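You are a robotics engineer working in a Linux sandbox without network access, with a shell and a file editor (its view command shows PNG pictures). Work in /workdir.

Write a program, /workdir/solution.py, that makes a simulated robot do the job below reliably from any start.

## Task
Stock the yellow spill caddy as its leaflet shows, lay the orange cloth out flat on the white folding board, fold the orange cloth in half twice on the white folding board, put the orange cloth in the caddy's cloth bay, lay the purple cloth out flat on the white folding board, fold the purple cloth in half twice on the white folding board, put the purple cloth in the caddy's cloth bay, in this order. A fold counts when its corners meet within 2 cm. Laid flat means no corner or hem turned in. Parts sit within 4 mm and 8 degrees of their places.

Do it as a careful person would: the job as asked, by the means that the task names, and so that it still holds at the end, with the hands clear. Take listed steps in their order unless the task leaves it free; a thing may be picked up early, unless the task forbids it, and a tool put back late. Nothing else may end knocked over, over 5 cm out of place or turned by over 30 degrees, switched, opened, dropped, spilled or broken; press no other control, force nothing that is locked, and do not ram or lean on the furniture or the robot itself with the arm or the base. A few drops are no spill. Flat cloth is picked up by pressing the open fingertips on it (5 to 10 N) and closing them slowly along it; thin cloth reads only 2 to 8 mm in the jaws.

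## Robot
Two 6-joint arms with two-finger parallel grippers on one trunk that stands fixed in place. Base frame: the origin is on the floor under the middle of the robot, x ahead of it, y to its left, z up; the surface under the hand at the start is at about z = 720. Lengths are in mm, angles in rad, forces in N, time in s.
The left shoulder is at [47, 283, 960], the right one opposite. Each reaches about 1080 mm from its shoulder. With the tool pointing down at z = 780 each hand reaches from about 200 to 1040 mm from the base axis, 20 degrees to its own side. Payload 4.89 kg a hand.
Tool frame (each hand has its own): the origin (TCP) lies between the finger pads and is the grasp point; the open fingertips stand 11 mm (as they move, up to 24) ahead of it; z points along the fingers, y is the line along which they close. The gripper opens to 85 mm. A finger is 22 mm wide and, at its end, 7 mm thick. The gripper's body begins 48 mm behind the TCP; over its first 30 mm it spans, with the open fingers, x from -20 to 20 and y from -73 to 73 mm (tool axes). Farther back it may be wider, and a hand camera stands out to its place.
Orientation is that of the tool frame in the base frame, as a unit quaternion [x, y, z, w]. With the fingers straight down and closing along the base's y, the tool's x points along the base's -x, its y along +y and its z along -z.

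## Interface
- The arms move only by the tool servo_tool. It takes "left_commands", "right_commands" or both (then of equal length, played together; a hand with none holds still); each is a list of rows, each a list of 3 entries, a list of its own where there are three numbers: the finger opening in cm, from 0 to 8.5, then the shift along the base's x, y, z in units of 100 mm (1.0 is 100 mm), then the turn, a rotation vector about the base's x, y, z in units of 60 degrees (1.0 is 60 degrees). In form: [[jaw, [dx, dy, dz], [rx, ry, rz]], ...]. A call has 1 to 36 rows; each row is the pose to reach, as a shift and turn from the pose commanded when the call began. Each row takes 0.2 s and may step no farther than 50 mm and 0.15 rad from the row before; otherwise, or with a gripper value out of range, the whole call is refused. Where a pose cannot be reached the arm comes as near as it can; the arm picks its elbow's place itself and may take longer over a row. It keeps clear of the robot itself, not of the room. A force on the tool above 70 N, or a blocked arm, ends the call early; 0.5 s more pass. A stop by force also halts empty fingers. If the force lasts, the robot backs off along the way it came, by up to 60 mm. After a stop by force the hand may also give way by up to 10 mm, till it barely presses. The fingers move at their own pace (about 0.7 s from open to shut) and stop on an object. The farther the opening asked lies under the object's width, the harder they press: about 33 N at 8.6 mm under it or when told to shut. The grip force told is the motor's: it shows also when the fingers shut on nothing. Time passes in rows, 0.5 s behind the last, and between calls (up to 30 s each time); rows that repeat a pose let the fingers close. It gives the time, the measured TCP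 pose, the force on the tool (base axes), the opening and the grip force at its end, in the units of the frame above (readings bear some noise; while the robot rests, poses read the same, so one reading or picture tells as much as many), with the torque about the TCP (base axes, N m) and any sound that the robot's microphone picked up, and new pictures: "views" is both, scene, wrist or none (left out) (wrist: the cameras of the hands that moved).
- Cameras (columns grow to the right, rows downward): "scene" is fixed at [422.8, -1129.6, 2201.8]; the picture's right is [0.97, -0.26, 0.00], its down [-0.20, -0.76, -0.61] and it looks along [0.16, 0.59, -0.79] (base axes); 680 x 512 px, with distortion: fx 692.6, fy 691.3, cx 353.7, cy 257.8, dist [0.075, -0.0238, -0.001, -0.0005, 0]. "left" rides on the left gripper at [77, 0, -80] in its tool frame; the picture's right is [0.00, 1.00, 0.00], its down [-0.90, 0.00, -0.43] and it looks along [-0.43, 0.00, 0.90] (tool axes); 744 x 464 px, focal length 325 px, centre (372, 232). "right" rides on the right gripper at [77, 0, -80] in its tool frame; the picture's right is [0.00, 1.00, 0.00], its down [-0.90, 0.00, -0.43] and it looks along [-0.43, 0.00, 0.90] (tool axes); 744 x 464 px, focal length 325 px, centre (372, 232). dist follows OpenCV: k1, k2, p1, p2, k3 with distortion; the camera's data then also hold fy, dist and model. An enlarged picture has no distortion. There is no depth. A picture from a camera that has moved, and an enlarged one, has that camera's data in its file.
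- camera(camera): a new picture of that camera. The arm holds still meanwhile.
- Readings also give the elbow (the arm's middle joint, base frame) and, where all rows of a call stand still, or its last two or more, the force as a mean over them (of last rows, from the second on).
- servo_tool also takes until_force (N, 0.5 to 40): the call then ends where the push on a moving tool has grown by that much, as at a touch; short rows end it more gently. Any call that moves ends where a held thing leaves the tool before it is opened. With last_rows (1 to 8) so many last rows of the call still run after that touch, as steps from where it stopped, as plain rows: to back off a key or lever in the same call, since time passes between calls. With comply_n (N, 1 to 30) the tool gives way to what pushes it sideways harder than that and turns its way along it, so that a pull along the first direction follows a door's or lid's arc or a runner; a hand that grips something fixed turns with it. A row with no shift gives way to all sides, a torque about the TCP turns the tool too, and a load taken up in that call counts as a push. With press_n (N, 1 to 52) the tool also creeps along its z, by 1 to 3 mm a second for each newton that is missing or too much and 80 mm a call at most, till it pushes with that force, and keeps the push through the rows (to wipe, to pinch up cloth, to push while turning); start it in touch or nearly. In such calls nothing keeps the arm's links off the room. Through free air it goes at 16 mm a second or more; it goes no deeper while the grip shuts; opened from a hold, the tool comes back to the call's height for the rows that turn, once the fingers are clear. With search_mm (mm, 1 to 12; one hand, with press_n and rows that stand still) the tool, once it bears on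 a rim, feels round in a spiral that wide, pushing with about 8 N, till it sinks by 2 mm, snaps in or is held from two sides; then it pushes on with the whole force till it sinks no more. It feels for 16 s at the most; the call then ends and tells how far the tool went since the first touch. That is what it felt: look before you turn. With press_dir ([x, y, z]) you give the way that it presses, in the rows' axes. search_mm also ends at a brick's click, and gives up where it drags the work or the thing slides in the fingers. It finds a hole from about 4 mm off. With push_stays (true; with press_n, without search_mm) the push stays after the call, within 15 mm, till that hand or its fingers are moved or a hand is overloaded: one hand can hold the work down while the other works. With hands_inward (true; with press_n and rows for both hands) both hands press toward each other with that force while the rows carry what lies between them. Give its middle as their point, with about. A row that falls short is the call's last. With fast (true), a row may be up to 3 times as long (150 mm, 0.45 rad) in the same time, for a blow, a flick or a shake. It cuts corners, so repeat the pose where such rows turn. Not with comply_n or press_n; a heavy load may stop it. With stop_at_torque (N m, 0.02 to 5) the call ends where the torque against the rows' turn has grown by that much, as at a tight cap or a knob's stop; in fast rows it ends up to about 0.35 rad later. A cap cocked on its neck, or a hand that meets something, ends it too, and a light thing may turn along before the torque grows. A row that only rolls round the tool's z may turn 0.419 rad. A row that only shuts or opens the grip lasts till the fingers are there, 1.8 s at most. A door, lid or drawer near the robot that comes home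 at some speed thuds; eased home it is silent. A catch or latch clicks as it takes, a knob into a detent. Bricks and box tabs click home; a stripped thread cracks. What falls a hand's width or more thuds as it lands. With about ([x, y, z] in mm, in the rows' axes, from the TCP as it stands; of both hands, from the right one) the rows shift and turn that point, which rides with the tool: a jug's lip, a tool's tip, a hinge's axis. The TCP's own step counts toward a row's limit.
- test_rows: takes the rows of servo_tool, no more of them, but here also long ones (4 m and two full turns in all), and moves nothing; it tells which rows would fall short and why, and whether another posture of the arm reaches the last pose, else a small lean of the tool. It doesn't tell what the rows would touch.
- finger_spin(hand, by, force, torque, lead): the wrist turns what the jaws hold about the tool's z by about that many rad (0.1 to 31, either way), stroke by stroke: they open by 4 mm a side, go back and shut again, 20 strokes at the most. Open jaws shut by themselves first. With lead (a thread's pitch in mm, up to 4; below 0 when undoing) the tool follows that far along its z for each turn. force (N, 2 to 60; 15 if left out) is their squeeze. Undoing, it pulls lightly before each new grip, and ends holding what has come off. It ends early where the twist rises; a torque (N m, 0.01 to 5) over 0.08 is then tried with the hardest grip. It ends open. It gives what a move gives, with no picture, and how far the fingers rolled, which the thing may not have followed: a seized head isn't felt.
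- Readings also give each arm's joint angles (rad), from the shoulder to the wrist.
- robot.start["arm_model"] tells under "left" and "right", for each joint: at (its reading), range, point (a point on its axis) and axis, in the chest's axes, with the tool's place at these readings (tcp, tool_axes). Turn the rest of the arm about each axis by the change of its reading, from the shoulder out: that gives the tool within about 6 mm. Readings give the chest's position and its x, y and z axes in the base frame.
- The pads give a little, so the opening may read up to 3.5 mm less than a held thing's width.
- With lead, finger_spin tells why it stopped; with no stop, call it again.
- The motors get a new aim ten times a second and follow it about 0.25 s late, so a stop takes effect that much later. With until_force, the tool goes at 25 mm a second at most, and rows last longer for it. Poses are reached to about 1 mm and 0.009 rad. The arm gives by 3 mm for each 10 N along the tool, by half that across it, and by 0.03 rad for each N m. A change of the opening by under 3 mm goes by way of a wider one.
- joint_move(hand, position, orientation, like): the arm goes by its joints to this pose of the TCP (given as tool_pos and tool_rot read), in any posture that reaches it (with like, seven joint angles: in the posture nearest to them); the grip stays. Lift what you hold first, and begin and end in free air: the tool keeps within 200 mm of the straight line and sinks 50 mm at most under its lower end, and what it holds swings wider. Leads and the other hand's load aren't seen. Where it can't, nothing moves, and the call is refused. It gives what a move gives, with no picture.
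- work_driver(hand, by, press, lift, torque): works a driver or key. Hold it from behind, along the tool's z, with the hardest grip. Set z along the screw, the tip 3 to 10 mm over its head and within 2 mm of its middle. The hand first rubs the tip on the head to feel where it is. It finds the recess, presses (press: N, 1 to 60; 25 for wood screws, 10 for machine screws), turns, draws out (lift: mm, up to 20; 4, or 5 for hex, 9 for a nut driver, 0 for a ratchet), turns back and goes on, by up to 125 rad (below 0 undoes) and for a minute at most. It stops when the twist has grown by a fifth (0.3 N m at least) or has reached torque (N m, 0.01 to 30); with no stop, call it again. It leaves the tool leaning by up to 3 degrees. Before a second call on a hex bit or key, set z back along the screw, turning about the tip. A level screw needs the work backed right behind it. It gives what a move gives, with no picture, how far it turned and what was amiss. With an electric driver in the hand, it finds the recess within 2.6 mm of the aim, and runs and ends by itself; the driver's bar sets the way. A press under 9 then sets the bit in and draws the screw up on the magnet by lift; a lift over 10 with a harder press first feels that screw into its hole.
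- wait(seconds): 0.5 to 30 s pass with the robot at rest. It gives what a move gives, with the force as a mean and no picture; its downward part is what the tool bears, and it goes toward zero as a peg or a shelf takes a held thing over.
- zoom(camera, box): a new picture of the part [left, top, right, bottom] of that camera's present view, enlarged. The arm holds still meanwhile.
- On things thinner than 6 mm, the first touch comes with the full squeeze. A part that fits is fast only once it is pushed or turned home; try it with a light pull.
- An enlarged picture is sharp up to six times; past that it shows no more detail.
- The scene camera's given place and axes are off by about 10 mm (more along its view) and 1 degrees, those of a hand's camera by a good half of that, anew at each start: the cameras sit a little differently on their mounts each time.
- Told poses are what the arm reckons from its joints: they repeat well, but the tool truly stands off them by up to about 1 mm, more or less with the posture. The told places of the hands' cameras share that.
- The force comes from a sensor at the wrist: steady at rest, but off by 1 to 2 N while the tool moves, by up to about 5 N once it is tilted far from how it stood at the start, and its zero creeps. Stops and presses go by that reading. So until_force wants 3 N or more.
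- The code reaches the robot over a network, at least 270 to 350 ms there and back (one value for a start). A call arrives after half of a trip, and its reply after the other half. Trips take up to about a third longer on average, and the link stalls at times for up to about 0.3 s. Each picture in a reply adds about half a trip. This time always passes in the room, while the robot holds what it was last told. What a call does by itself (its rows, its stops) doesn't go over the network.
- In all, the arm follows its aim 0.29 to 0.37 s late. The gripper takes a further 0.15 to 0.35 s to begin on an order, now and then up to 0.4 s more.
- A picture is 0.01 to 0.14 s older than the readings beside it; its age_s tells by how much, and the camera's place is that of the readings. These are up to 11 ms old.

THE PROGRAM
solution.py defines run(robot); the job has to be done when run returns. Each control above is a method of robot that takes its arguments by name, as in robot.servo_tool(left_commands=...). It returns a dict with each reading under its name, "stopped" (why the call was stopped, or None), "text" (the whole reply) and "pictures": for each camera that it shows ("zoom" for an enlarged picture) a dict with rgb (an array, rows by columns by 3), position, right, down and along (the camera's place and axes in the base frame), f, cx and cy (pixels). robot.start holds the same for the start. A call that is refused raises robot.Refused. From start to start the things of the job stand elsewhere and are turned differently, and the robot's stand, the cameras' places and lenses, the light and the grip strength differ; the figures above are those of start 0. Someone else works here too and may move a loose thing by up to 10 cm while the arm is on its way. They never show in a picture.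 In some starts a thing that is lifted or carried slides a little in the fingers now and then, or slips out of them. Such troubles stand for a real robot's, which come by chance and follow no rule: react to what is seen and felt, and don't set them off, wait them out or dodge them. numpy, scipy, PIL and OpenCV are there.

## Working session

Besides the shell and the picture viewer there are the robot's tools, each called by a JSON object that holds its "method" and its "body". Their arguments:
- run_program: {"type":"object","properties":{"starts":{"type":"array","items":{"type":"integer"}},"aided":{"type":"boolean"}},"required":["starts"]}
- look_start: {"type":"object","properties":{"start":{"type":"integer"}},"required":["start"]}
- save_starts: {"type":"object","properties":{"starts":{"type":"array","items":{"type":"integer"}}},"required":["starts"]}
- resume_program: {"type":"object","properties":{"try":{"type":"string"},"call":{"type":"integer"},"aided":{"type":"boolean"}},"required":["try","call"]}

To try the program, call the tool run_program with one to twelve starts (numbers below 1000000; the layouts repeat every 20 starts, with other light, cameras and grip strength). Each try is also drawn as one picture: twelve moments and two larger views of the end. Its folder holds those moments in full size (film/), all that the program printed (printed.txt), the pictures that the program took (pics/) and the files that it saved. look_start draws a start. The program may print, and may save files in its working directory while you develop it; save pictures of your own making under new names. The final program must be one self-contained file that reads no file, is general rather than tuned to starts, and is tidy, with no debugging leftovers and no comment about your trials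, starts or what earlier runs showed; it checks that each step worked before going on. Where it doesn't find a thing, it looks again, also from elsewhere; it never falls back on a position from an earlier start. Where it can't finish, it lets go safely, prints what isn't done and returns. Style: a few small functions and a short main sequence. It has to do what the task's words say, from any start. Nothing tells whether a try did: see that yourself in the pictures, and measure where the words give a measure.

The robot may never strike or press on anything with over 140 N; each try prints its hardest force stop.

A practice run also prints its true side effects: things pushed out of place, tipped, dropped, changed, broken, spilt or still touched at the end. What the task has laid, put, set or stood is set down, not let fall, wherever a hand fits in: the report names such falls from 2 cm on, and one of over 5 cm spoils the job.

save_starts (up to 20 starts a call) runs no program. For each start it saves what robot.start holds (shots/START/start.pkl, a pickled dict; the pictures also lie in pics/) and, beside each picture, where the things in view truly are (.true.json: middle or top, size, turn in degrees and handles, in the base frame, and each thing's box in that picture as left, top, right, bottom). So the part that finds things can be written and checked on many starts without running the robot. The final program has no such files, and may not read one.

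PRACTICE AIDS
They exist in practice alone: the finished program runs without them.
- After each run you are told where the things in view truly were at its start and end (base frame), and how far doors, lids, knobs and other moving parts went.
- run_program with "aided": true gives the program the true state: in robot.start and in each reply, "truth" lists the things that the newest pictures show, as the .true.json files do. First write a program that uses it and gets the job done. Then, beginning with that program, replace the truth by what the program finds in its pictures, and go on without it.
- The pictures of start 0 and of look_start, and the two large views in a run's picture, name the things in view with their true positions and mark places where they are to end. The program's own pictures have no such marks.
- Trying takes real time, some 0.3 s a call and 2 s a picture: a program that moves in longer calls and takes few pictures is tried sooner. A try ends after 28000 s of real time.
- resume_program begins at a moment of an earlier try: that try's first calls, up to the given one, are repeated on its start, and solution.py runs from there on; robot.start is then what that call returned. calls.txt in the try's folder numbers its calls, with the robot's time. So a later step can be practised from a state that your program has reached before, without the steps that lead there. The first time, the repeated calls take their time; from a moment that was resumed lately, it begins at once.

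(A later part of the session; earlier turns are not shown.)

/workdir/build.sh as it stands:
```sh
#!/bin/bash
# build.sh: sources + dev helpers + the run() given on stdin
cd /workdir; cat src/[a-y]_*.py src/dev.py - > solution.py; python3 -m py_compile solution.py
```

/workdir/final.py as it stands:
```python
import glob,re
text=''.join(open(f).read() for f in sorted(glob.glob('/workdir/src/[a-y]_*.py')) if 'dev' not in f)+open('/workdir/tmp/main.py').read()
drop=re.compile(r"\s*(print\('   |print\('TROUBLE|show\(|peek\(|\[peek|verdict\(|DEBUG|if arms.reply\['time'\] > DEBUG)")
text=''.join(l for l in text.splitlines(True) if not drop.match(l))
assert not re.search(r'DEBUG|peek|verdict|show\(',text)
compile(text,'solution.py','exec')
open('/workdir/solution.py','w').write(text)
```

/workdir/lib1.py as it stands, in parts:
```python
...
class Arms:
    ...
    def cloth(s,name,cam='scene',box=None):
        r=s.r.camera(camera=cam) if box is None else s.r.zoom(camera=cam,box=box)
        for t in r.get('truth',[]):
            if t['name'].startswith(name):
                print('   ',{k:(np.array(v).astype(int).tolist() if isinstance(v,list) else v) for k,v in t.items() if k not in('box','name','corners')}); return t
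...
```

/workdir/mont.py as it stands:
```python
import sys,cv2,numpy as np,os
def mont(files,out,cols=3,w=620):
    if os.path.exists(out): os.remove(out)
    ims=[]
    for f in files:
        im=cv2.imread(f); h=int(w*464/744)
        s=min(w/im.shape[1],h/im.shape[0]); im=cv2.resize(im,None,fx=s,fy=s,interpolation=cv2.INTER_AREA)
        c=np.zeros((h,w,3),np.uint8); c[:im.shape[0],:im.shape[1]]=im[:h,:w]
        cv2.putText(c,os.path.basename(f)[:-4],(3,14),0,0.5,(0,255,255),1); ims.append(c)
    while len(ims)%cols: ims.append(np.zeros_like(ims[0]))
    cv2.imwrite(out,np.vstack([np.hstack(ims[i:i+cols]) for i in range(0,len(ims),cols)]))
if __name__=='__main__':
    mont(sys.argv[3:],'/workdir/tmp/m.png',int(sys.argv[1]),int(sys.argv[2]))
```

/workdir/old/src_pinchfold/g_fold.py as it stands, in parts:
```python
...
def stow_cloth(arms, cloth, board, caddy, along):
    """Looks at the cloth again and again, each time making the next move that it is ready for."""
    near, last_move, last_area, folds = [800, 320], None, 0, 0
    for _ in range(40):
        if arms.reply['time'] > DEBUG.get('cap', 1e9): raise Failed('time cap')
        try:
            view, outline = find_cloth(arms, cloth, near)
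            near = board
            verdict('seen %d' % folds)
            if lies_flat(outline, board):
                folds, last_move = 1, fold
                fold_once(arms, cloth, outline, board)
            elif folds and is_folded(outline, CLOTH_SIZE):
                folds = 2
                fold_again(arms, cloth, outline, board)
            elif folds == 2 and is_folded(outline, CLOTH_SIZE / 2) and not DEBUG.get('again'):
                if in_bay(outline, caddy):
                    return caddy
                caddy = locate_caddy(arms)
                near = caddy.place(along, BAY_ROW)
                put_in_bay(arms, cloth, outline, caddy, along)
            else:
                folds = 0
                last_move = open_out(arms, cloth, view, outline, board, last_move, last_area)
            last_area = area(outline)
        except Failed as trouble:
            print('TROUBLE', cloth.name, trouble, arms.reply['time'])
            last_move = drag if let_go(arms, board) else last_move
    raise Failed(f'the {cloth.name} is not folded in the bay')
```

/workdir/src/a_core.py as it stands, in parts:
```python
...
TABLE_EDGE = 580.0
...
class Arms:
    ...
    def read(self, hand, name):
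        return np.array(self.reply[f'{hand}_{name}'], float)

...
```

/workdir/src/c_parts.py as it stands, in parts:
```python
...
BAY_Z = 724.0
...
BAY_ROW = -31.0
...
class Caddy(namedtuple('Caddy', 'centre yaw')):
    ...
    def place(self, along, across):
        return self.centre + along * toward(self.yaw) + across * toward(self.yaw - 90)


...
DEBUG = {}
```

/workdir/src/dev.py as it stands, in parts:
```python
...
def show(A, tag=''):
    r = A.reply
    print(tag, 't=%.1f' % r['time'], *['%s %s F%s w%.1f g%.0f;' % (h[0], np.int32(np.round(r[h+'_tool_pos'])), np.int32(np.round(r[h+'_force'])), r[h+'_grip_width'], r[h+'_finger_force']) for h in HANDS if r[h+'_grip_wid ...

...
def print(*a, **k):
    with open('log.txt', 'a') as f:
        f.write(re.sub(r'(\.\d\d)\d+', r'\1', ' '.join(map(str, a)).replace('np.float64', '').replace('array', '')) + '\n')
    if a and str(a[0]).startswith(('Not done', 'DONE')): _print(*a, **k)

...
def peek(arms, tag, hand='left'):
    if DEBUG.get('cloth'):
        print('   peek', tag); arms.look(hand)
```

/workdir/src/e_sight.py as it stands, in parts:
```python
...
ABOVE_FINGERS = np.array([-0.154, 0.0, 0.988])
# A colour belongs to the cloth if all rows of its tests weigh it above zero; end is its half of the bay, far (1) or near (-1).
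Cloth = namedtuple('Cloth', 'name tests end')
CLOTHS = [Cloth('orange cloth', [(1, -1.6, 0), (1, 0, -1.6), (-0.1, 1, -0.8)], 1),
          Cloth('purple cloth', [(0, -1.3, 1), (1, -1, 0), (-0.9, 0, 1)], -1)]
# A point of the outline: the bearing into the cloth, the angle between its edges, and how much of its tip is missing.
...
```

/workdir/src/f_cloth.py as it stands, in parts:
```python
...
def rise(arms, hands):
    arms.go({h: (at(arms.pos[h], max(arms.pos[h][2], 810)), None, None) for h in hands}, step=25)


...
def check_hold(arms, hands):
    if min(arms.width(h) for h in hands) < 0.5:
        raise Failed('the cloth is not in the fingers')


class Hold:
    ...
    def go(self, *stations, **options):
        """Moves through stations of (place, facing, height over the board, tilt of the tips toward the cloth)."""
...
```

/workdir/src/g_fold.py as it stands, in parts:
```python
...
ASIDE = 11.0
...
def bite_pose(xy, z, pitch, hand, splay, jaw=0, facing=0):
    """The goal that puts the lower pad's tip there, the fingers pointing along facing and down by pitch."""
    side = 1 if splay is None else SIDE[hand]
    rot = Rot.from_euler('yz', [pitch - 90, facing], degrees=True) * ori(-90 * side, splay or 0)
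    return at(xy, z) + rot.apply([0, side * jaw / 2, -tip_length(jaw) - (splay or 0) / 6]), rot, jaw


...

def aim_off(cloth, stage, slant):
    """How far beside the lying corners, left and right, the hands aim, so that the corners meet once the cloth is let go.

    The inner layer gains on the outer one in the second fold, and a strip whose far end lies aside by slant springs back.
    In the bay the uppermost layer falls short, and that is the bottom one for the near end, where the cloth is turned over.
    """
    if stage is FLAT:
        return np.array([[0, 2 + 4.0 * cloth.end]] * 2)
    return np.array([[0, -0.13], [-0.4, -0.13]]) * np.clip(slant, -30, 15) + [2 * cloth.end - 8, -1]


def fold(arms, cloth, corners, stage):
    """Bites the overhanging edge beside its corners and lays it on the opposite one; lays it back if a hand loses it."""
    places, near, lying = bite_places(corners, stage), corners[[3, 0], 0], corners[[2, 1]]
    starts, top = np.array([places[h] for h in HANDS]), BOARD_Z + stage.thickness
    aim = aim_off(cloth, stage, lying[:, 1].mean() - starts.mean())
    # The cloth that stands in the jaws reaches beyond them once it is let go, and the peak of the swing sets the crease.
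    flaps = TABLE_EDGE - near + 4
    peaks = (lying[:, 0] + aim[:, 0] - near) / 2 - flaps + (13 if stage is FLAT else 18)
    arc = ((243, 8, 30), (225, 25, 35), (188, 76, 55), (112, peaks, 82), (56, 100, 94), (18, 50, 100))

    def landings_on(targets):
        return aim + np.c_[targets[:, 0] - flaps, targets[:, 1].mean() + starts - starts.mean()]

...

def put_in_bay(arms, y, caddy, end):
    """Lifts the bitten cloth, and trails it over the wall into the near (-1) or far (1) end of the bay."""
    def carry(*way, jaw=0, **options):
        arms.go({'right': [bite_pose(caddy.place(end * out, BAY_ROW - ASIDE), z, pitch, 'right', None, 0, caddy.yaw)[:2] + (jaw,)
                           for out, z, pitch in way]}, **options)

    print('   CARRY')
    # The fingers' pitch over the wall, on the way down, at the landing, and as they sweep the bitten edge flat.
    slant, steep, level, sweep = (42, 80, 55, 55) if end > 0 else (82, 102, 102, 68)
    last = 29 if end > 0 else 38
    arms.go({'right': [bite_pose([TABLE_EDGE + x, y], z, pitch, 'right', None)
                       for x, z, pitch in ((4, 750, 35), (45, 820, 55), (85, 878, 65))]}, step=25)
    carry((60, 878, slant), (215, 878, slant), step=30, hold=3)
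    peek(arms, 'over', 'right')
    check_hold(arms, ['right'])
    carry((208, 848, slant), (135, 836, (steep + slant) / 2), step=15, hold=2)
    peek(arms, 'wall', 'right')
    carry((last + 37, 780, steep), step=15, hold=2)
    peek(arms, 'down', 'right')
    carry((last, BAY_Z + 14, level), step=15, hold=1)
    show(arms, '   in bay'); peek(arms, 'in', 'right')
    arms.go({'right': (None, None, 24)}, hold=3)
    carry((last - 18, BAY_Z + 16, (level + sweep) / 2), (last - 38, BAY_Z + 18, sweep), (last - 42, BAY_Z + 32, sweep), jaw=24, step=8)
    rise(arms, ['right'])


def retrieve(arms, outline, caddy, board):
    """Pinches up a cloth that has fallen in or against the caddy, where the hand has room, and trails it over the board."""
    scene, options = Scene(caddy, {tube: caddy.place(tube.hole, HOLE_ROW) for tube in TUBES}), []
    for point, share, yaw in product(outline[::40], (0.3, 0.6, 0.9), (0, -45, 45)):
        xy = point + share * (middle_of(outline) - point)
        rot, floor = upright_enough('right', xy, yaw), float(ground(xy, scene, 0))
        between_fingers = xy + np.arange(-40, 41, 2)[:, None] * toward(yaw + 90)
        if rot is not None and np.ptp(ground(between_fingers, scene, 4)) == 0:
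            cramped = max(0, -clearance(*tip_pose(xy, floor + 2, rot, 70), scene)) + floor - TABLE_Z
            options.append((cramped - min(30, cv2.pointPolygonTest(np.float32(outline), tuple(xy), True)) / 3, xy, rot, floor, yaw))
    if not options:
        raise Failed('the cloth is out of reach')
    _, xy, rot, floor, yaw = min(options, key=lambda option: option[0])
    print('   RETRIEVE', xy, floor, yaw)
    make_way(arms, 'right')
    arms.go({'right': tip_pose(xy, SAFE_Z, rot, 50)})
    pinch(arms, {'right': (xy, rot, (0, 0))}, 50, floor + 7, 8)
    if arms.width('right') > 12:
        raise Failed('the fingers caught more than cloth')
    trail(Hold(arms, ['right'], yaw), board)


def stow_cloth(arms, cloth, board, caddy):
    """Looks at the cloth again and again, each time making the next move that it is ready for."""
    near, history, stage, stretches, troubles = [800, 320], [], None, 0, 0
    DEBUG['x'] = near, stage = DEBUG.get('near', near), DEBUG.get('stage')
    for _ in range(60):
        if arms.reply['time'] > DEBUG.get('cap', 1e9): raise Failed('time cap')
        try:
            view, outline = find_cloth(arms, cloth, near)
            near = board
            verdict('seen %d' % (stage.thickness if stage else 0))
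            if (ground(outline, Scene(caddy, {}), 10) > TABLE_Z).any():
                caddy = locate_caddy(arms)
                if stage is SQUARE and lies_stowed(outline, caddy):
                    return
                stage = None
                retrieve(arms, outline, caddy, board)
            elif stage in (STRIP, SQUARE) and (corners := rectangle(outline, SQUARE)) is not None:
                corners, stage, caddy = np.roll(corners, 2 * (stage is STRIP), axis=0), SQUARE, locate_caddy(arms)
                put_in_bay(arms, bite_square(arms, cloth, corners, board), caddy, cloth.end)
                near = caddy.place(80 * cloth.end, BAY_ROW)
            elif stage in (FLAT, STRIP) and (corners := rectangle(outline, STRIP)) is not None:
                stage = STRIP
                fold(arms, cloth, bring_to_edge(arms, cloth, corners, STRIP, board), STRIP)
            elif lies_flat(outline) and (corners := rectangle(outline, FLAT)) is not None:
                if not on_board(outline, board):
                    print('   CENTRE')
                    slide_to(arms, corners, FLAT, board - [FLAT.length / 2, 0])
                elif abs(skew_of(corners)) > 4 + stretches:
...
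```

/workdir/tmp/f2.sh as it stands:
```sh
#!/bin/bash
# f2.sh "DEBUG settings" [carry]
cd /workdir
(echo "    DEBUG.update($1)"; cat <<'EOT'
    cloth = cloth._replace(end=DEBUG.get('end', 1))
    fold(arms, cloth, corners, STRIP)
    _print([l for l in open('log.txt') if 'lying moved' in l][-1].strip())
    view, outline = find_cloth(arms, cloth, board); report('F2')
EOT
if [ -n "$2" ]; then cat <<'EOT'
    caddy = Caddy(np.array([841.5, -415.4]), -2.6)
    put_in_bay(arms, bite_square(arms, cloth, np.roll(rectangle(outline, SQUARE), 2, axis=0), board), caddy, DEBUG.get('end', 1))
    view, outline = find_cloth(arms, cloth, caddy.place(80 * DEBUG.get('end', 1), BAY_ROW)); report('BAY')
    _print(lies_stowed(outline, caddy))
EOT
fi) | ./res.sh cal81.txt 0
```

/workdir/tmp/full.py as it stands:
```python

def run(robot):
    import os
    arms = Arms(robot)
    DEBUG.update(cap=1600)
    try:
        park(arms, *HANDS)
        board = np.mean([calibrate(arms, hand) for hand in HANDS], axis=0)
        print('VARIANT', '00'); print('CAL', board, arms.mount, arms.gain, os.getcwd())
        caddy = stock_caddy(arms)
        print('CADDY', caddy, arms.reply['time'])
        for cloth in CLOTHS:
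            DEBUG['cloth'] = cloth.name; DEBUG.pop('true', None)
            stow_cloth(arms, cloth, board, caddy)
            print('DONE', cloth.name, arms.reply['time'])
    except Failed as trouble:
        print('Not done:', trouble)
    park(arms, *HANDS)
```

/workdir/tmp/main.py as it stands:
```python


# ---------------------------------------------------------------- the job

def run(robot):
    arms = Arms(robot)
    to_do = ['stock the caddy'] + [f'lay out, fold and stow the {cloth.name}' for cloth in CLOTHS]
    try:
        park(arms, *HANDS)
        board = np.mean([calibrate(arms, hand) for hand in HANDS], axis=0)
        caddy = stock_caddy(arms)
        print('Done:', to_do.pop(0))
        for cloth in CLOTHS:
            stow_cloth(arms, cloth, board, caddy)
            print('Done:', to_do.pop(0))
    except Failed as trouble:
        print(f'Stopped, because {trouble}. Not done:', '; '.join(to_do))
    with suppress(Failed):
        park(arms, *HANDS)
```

View /workdir/tmp/m.png

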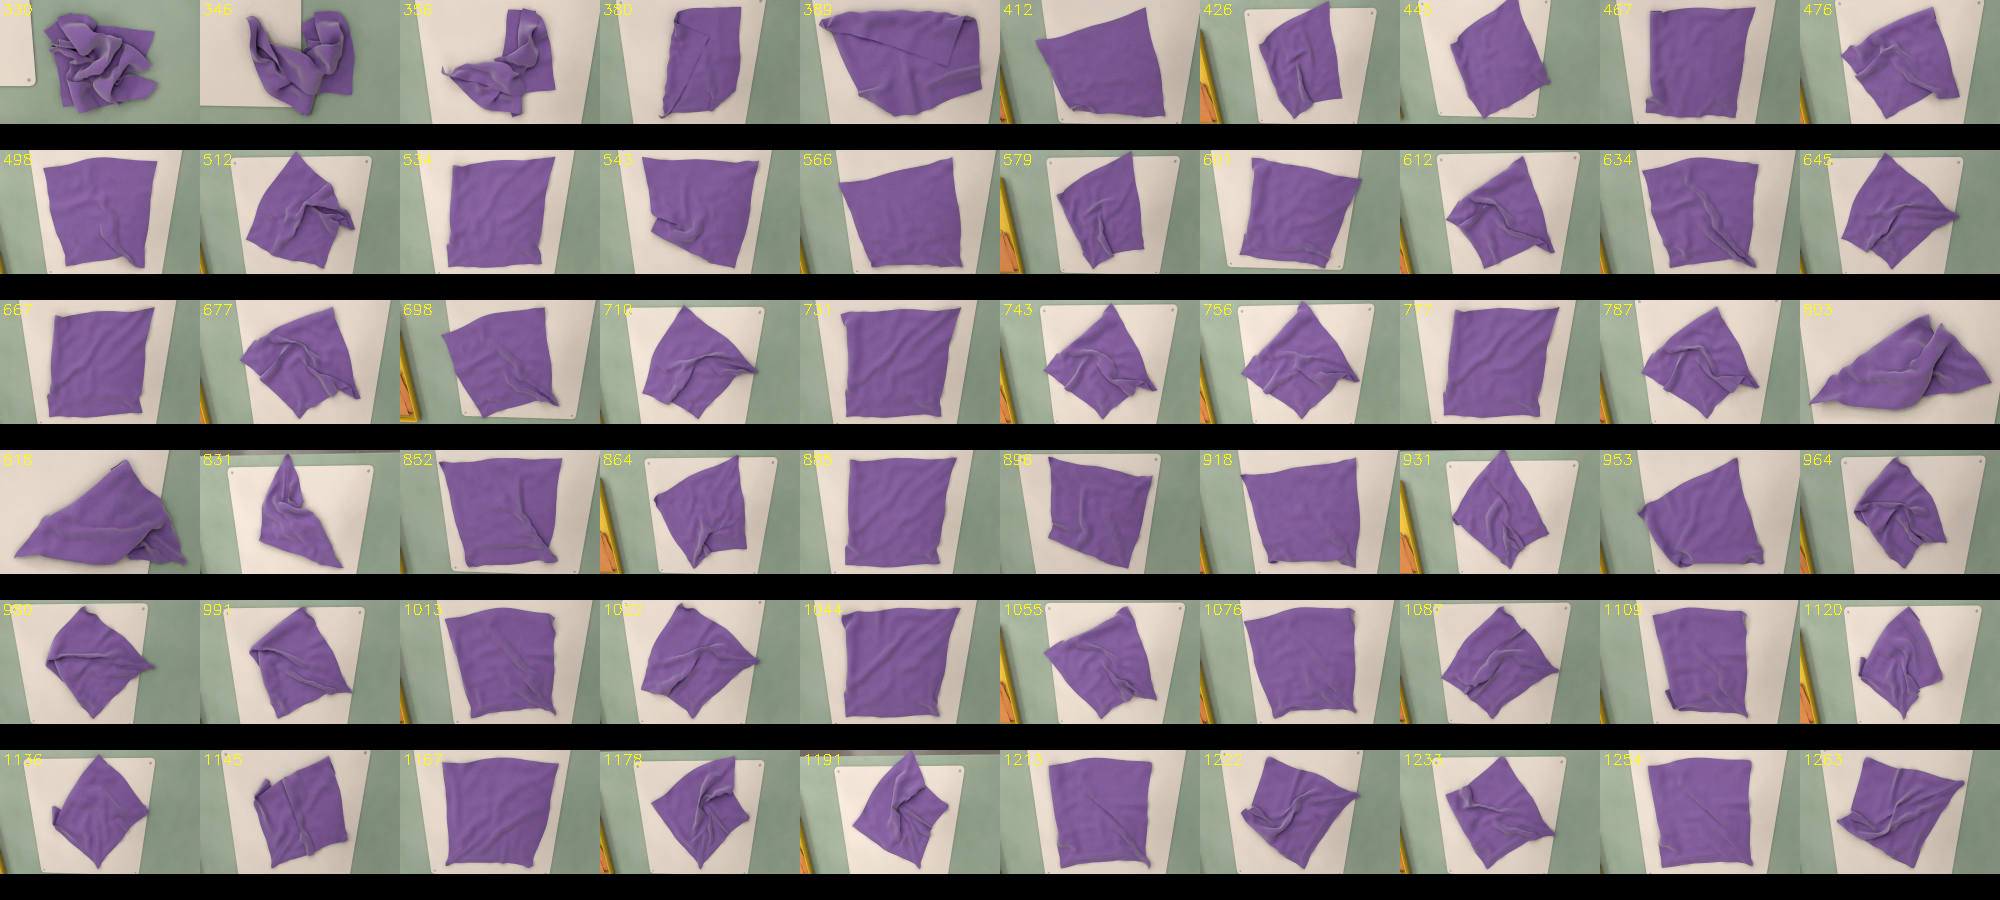

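```bash
cd /workdir && cp -r src old/src_085 && python3 - <<'E'
def sub(p,*pairs):
    s=open(p).read()
    for a,b in pairs:
        assert s.count(a)==1,(p,a,s.count(a))
        s=s.replace(a,b)
    open(p,'w').write(s)
s=open('src/g_fold.py').read()
a=s.index("def put_in_bay"); b=s.index("def retrieve")
sub('src/g_fold.py',(s[a:b],'''def put_in_bay(arms, y, caddy, middle):
    """Lifts the bitten cloth, trails it over the far wall into the bay, and lays its middle this far along the bay."""
    def carry(*way, jaw=0, **options):
        arms.go({'right': [bite_pose(caddy.place(along, BAY_ROW - ASIDE), z, pitch, 'right', None, 0, caddy.yaw)[:2] + (jaw,)
                           for along, z, pitch in way]}, **options)

    print('   CARRY')
    arms.go({'right': [bite_pose([TABLE_EDGE + x, y], z, pitch, 'right', None)
                       for x, z, pitch in ((4, 750, 35), (45, 820, 55), (85, 878, 65))]}, step=25)
    carry((60, 878, 42), (215, 878, 42), step=30, hold=3)
    peek(arms, 'over', 'right')
    check_hold(arms, ['right'])
    carry((208, 848, 42), (135, 836, 61), step=15, hold=2)
    last = middle - 46
    carry((70, 780, 80), (last + 37, 778, 80), step=15, hold=2)
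    peek(arms, 'down', 'right')
    carry((last, BAY_Z + 14, 76), step=15, hold=1)
    show(arms, '   in bay'); peek(arms, 'in', 'right')
    arms.go({'right': (None, None, 22)}, hold=3)
    carry((last - 7, BAY_Z + 28, 76), (last - 9, BAY_Z + 35, 76), (last - 30, BAY_Z + 37, 76), jaw=22, step=7)
    show(arms, '   backed')
    rise(arms, ['right'])


'''),
("def aim_off(cloth, stage, slant):","def aim_off(stage, slant):"),
("""    In the bay the uppermost layer falls short, and that is the bottom one for the near end, where the cloth is turned over.
""",""),
("np.array([[0, 2 + 4.0 * cloth.end]] * 2)","np.array([[0, 3.0]] * 2)"),
("[2 * cloth.end - 8, -1]","[-6, -1]"),
("aim_off(cloth, stage, lying","aim_off(stage, lying"),
("caddy, cloth.end)","caddy, cloth.along)"),
("caddy.place(80 * cloth.end, BAY_ROW)","caddy.place(cloth.along, BAY_ROW)"),
("for _ in range(60):","for _ in range(40):"))
sub('src/e_sight.py',("end is its half of the bay, far (1) or near (-1).","along is its place in the bay."),
("'name tests end'","'name tests along'"),("(-0.1, 1, -0.8)], 1)","(-0.1, 1, -0.8)], -77)"),("(-0.9, 0, 1)], -1)","(-0.9, 0, 1)], 77)"))
sub('tmp/f2.sh',("    cloth = cloth._replace(end=DEBUG.get('end', 1))\n",""),("caddy, DEBUG.get('end', 1))","caddy, 77 * DEBUG.get('end', 1))"))
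E
./build.sh < tmp/full.py && python3 smoke.py | tail -3 | cut -c1-900; tmp/f2.sh "end=-1" 1
```

```text
DONE orange cloth 278.2
DONE purple cloth 408.1999999999999
smoke ok 412 [('left', 'go', 'pinch_corners', 'stretch', (850, 0, 850)), ('right', 'go', 'go', 'stretch', (650, 50, 1100)), ('right', 'go', 'go', 'stretch', (650, 100, 1100)), ('right', 'go', 'go', 'stretch', (700, 50, 1050)), ('right', 'go', 'go', 'stretch', (700, 50, 1100)), ('right', 'go', 'pinch_corners', 'stretch', (850, -100, 850)), ('right', 'go', 'pinch_corners', 'stretch', (900, -100, 800)), ('right', 'go', 'rise', 'stretch', (900, -100, 750)), ('right', 'go', 'rise', 'stretch', (900, -100, 800))]
```

{"method": "resume_program", "body": {"try": "075_start81", "call": 236, "aided": true}}

```text
start 81: the program ran to its end; ended at 628 s after 53 calls; force stops 0; side effects: none; picture: runs/086_start81/film.png
truly, at the start (base frame, mm): spill caddy middle [842.0, -416.0, 735.0], turned -93.0 degrees; granule shaker middle [929.0, -235.0, 772.0], turned -104.0 degrees; degreaser bottle middle [765.0, -204.0, 767.0], turned -98.0 degrees; glove tube middle [621.0, -204.0, 762.0], turned -89.0 degrees; waste bag tube middle [819.0, -241.0, 762.0], turned -72.0 degrees; test strip tube middle [871.0, -215.0, 755.0], turned -110.0 degrees; bag tie tube middle [671.0, -207.0, 757.0], turned -89.0 degrees; orange cloth middle [704.0, 321.0, 736.0], its own corners [[745.0, 402.0, 721.0], [621.0, 398.0, 721.0], [648.0, 230.0, 724.0], [787.0, 245.0, 747.0]], 34% lying open; white folding board top [785.0, 30.0, 723.0], turned -90.0 degrees; caddy's cloth bay top [844.0, -385.0, 724.0], turned -93.0 degrees; purple cloth middle [919.0, 318.0, 733.0], its own corners [[958.0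, 425.0, 732.0], [866.0, 414.0, 721.0], [864.0, 229.0, 721.0], [1009.0, 255.0, 721.0]], 34% lying open
truly, at the end (base frame, mm): spill caddy middle [842.0, -416.0, 735.0], turned -93.0 degrees; granule shaker middle [969.0, -509.0, 776.0], turned -93.0 degrees; degreaser bottle middle [901.0, -506.0, 771.0], turned -93.0 degrees; glove tube middle [842.0, -503.0, 766.0], turned -90.0 degrees; waste bag tube middle [788.0, -501.0, 766.0], turned -93.0 degrees; test strip tube middle [740.0, -499.0, 759.0], turned -91.0 degrees; bag tie tube middle [697.0, -497.0, 761.0], turned -93.0 degrees; orange cloth middle [764.0, -380.0, 729.0], its own corners [[691.0, -315.0, 725.0], [691.0, -324.0, 730.0], [691.0, -317.0, 734.0], [702.0, -314.0, 735.0]], 27% lying open; white folding board top [785.0, 30.0, 723.0], turned -90.0 degrees; caddy's cloth bay top [844.0, -385.0, 724.0], turned -93.0 degrees; purple cloth middle [919.0, 318.0, 733.0], its own corners [[958.0, 425.0, 732.0], [866.0, 414.0, 721.0], [864.0, 229.0, 721.0], [1009.0, 255.0, 721.0]], 34% lying open
lying moved [-9.6  3.1  4.  -1.1]
F2 [[851, -63, 724], [850, -54, 728], [853, -61, 730], [845, -63, 732]] max 11.0
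BAY [[691, -315, 725], [691, -324, 730], [691, -317, 734], [702, -314, 735]] max 15.7
True
```

```bash
cd /workdir && r=$(ls runs | tail -1); tail -12 runs/$r/log.txt; python3 mont.py 4 480 $(ls runs/$r/pics/*.png | tail -5 | awk 'NR<=3 || /zoom/')
```

```text
   bitten t=595.5 r [555  44 734] F[-2  4  1] w4.4 g28; 
   CARRY
   peek over
      true [[1029, -335, 883], [1039, -339, 887], [1037, -332, 890], [1047, -330, 889]] open 0.12 top 893.0 d [11 11 20  8 12 10]
   peek down
      true [[742, -317, 794], [751, -326, 798], [752, -318, 801], [761, -317, 795]] open 0.21 top 801.0 d [13 12 19  9 14 11]
   in bay t=615.3 r [ 715 -368  762] F[2 1 3] w4.4 g28; 
   peek in
      true [[702, -316, 751], [710, -325, 757], [709, -318, 760], [717, -316, 757]] open 0.25 top 760.0 d [13 12 16  8 11  9]
   backed t=620.8 r [ 684 -366  785] F[0 1 1] w22.4 g0; 
      true [[691, -315, 725], [691, -324, 730], [691, -317, 734], [702, -314, 735]] open 0.27 top 745.0 d [10  9 15  8 16 11]
   rectangle? [141.5 141.4 143.  138.1] 4.6 1.01
```

View /workdir/tmp/m.png

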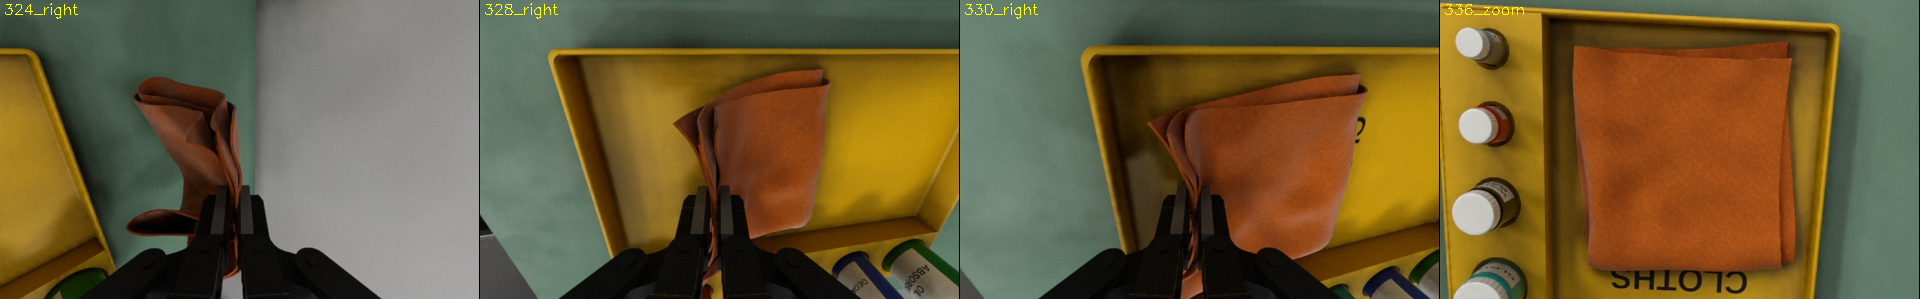

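```bash
cd /workdir && python3 final.py && python3 smoke.py && wc -l solution.py && cp solution.py old/final_087.py && cp -r src old/src_087 && ls old | tail -20 && cat tmp/e085.py | head -60
```

```text
Done: stock the caddy
Done: lay out, fold and stow the orange cloth
Done: lay out, fold and stow the purple cloth
smoke ok 412 [('left', 'go', 'pinch_corners', 'stretch', (850, 0, 850)), ('right', 'go', 'go', 'stretch', (650, 50, 1100)), ('right', 'go', 'go', 'stretch', (650, 100, 1100)), ('right', 'go', 'go', 'stretch', (700, 50, 1050)), ('right', 'go', 'go', 'stretch', (700, 50, 1100)), ('right', 'go', 'pinch_corners', 'stretch', (850, -100, 850)), ('right', 'go', 'pinch_corners', 'stretch', (900, -100, 800)), ('right', 'go', 'rise', 'stretch', (900, -100, 750)), ('right', 'go', 'rise', 'stretch', (900, -100, 800))]
1507 solution.py
final_083.py
final_085.py
final_087.py
src_0230
src_0450
src_0620
src_0815
src_085
src_087
src_0935
src_1152
src_M
src_hemnip
src_pinchfold
import numpy as np
D={105:([[823,-313,727],[813,-320,727],[816,-322,737],[823,-330,733]],),
106:([[873,-305,725],[860,-316,727],[868,-312,734],[872,-324,735]],[[852,-310,725],[841,-305,743],[854,-306,731],[852,-308,726]]),
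107:([[887,-338,733],[886,-338,725],[882,-332,726],[883,-337,729]],[[871,-329,731],[863,-331,739],[872,-332,736],[873,-332,732]]),
108:([[858,-281,731],[867,-287,727],[873,-292,725],[865,-298,736]],[[848,-290,725],[837,-289,725],[855,-291,738],[848,-281,726]]),
109:([[835,-318,742],[837,-327,725],[830,-322,726],[832,-325,732]],[[824,-321,725],[809,-314,725],[809,-322,736],[811,-315,727]]),
110:([[857,-299,725],[853,-302,729],[854,-303,734],[864,-308,737]],[[840,-305,743],[848,-294,730],[842,-305,725],[835,-311,741]]),
111:([[822,-280,725],[820,-282,731],[824,-282,736],[830,-286,737]],[[799,-276,726],[787,-281,741],[802,-278,729],[810,-283,729]]),
112:([[850,-318,729],[848,-320,733],[850,-321,735],[858,-326,738]],[[830,-327,728],[819,-322,736],[833,-324,730],[832,-329,729]]),
113:([[802,-328,725],[796,-339,730],[795,-329,733],[807,-326,735]],[[776,-319,728],[776,-322,728],[784,-324,726],[771,-319,725]]),
114:([[816,-317,725],[808,-319,726],[801,-319,731],[808,-330,733]],[[780,-331,731],[780,-328,729],[791,-330,728],[778,-322,726]]),
115:([[828,-311,725],[822,-323,732],[834,-309,731],[840,-328,735]],[[803,-323,727],[804,-331,734],[811,-324,730],[813,-323,728]]),
116:([[788,-311,741],[789,-313,725],[780,-312,727],[788,-312,731]],[[764,-313,730],[766,-310,727],[770,-313,727],[750,-310,725]])}
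for s,cs in D.items():
    out=[]
    for c in cs:
        c=np.array(c,float); d=np.linalg.norm(c[:,None]-c[None],axis=2); dxy=np.linalg.norm((c[:,None]-c[None])[...,:2],axis=2)
        out.append('3D %.1f xy %.1f pairs %s'%(d.max(),dxy.max(),d[np.triu_indices(4,1)].round().astype(int)))
    print(s,' | '.join(out))
```

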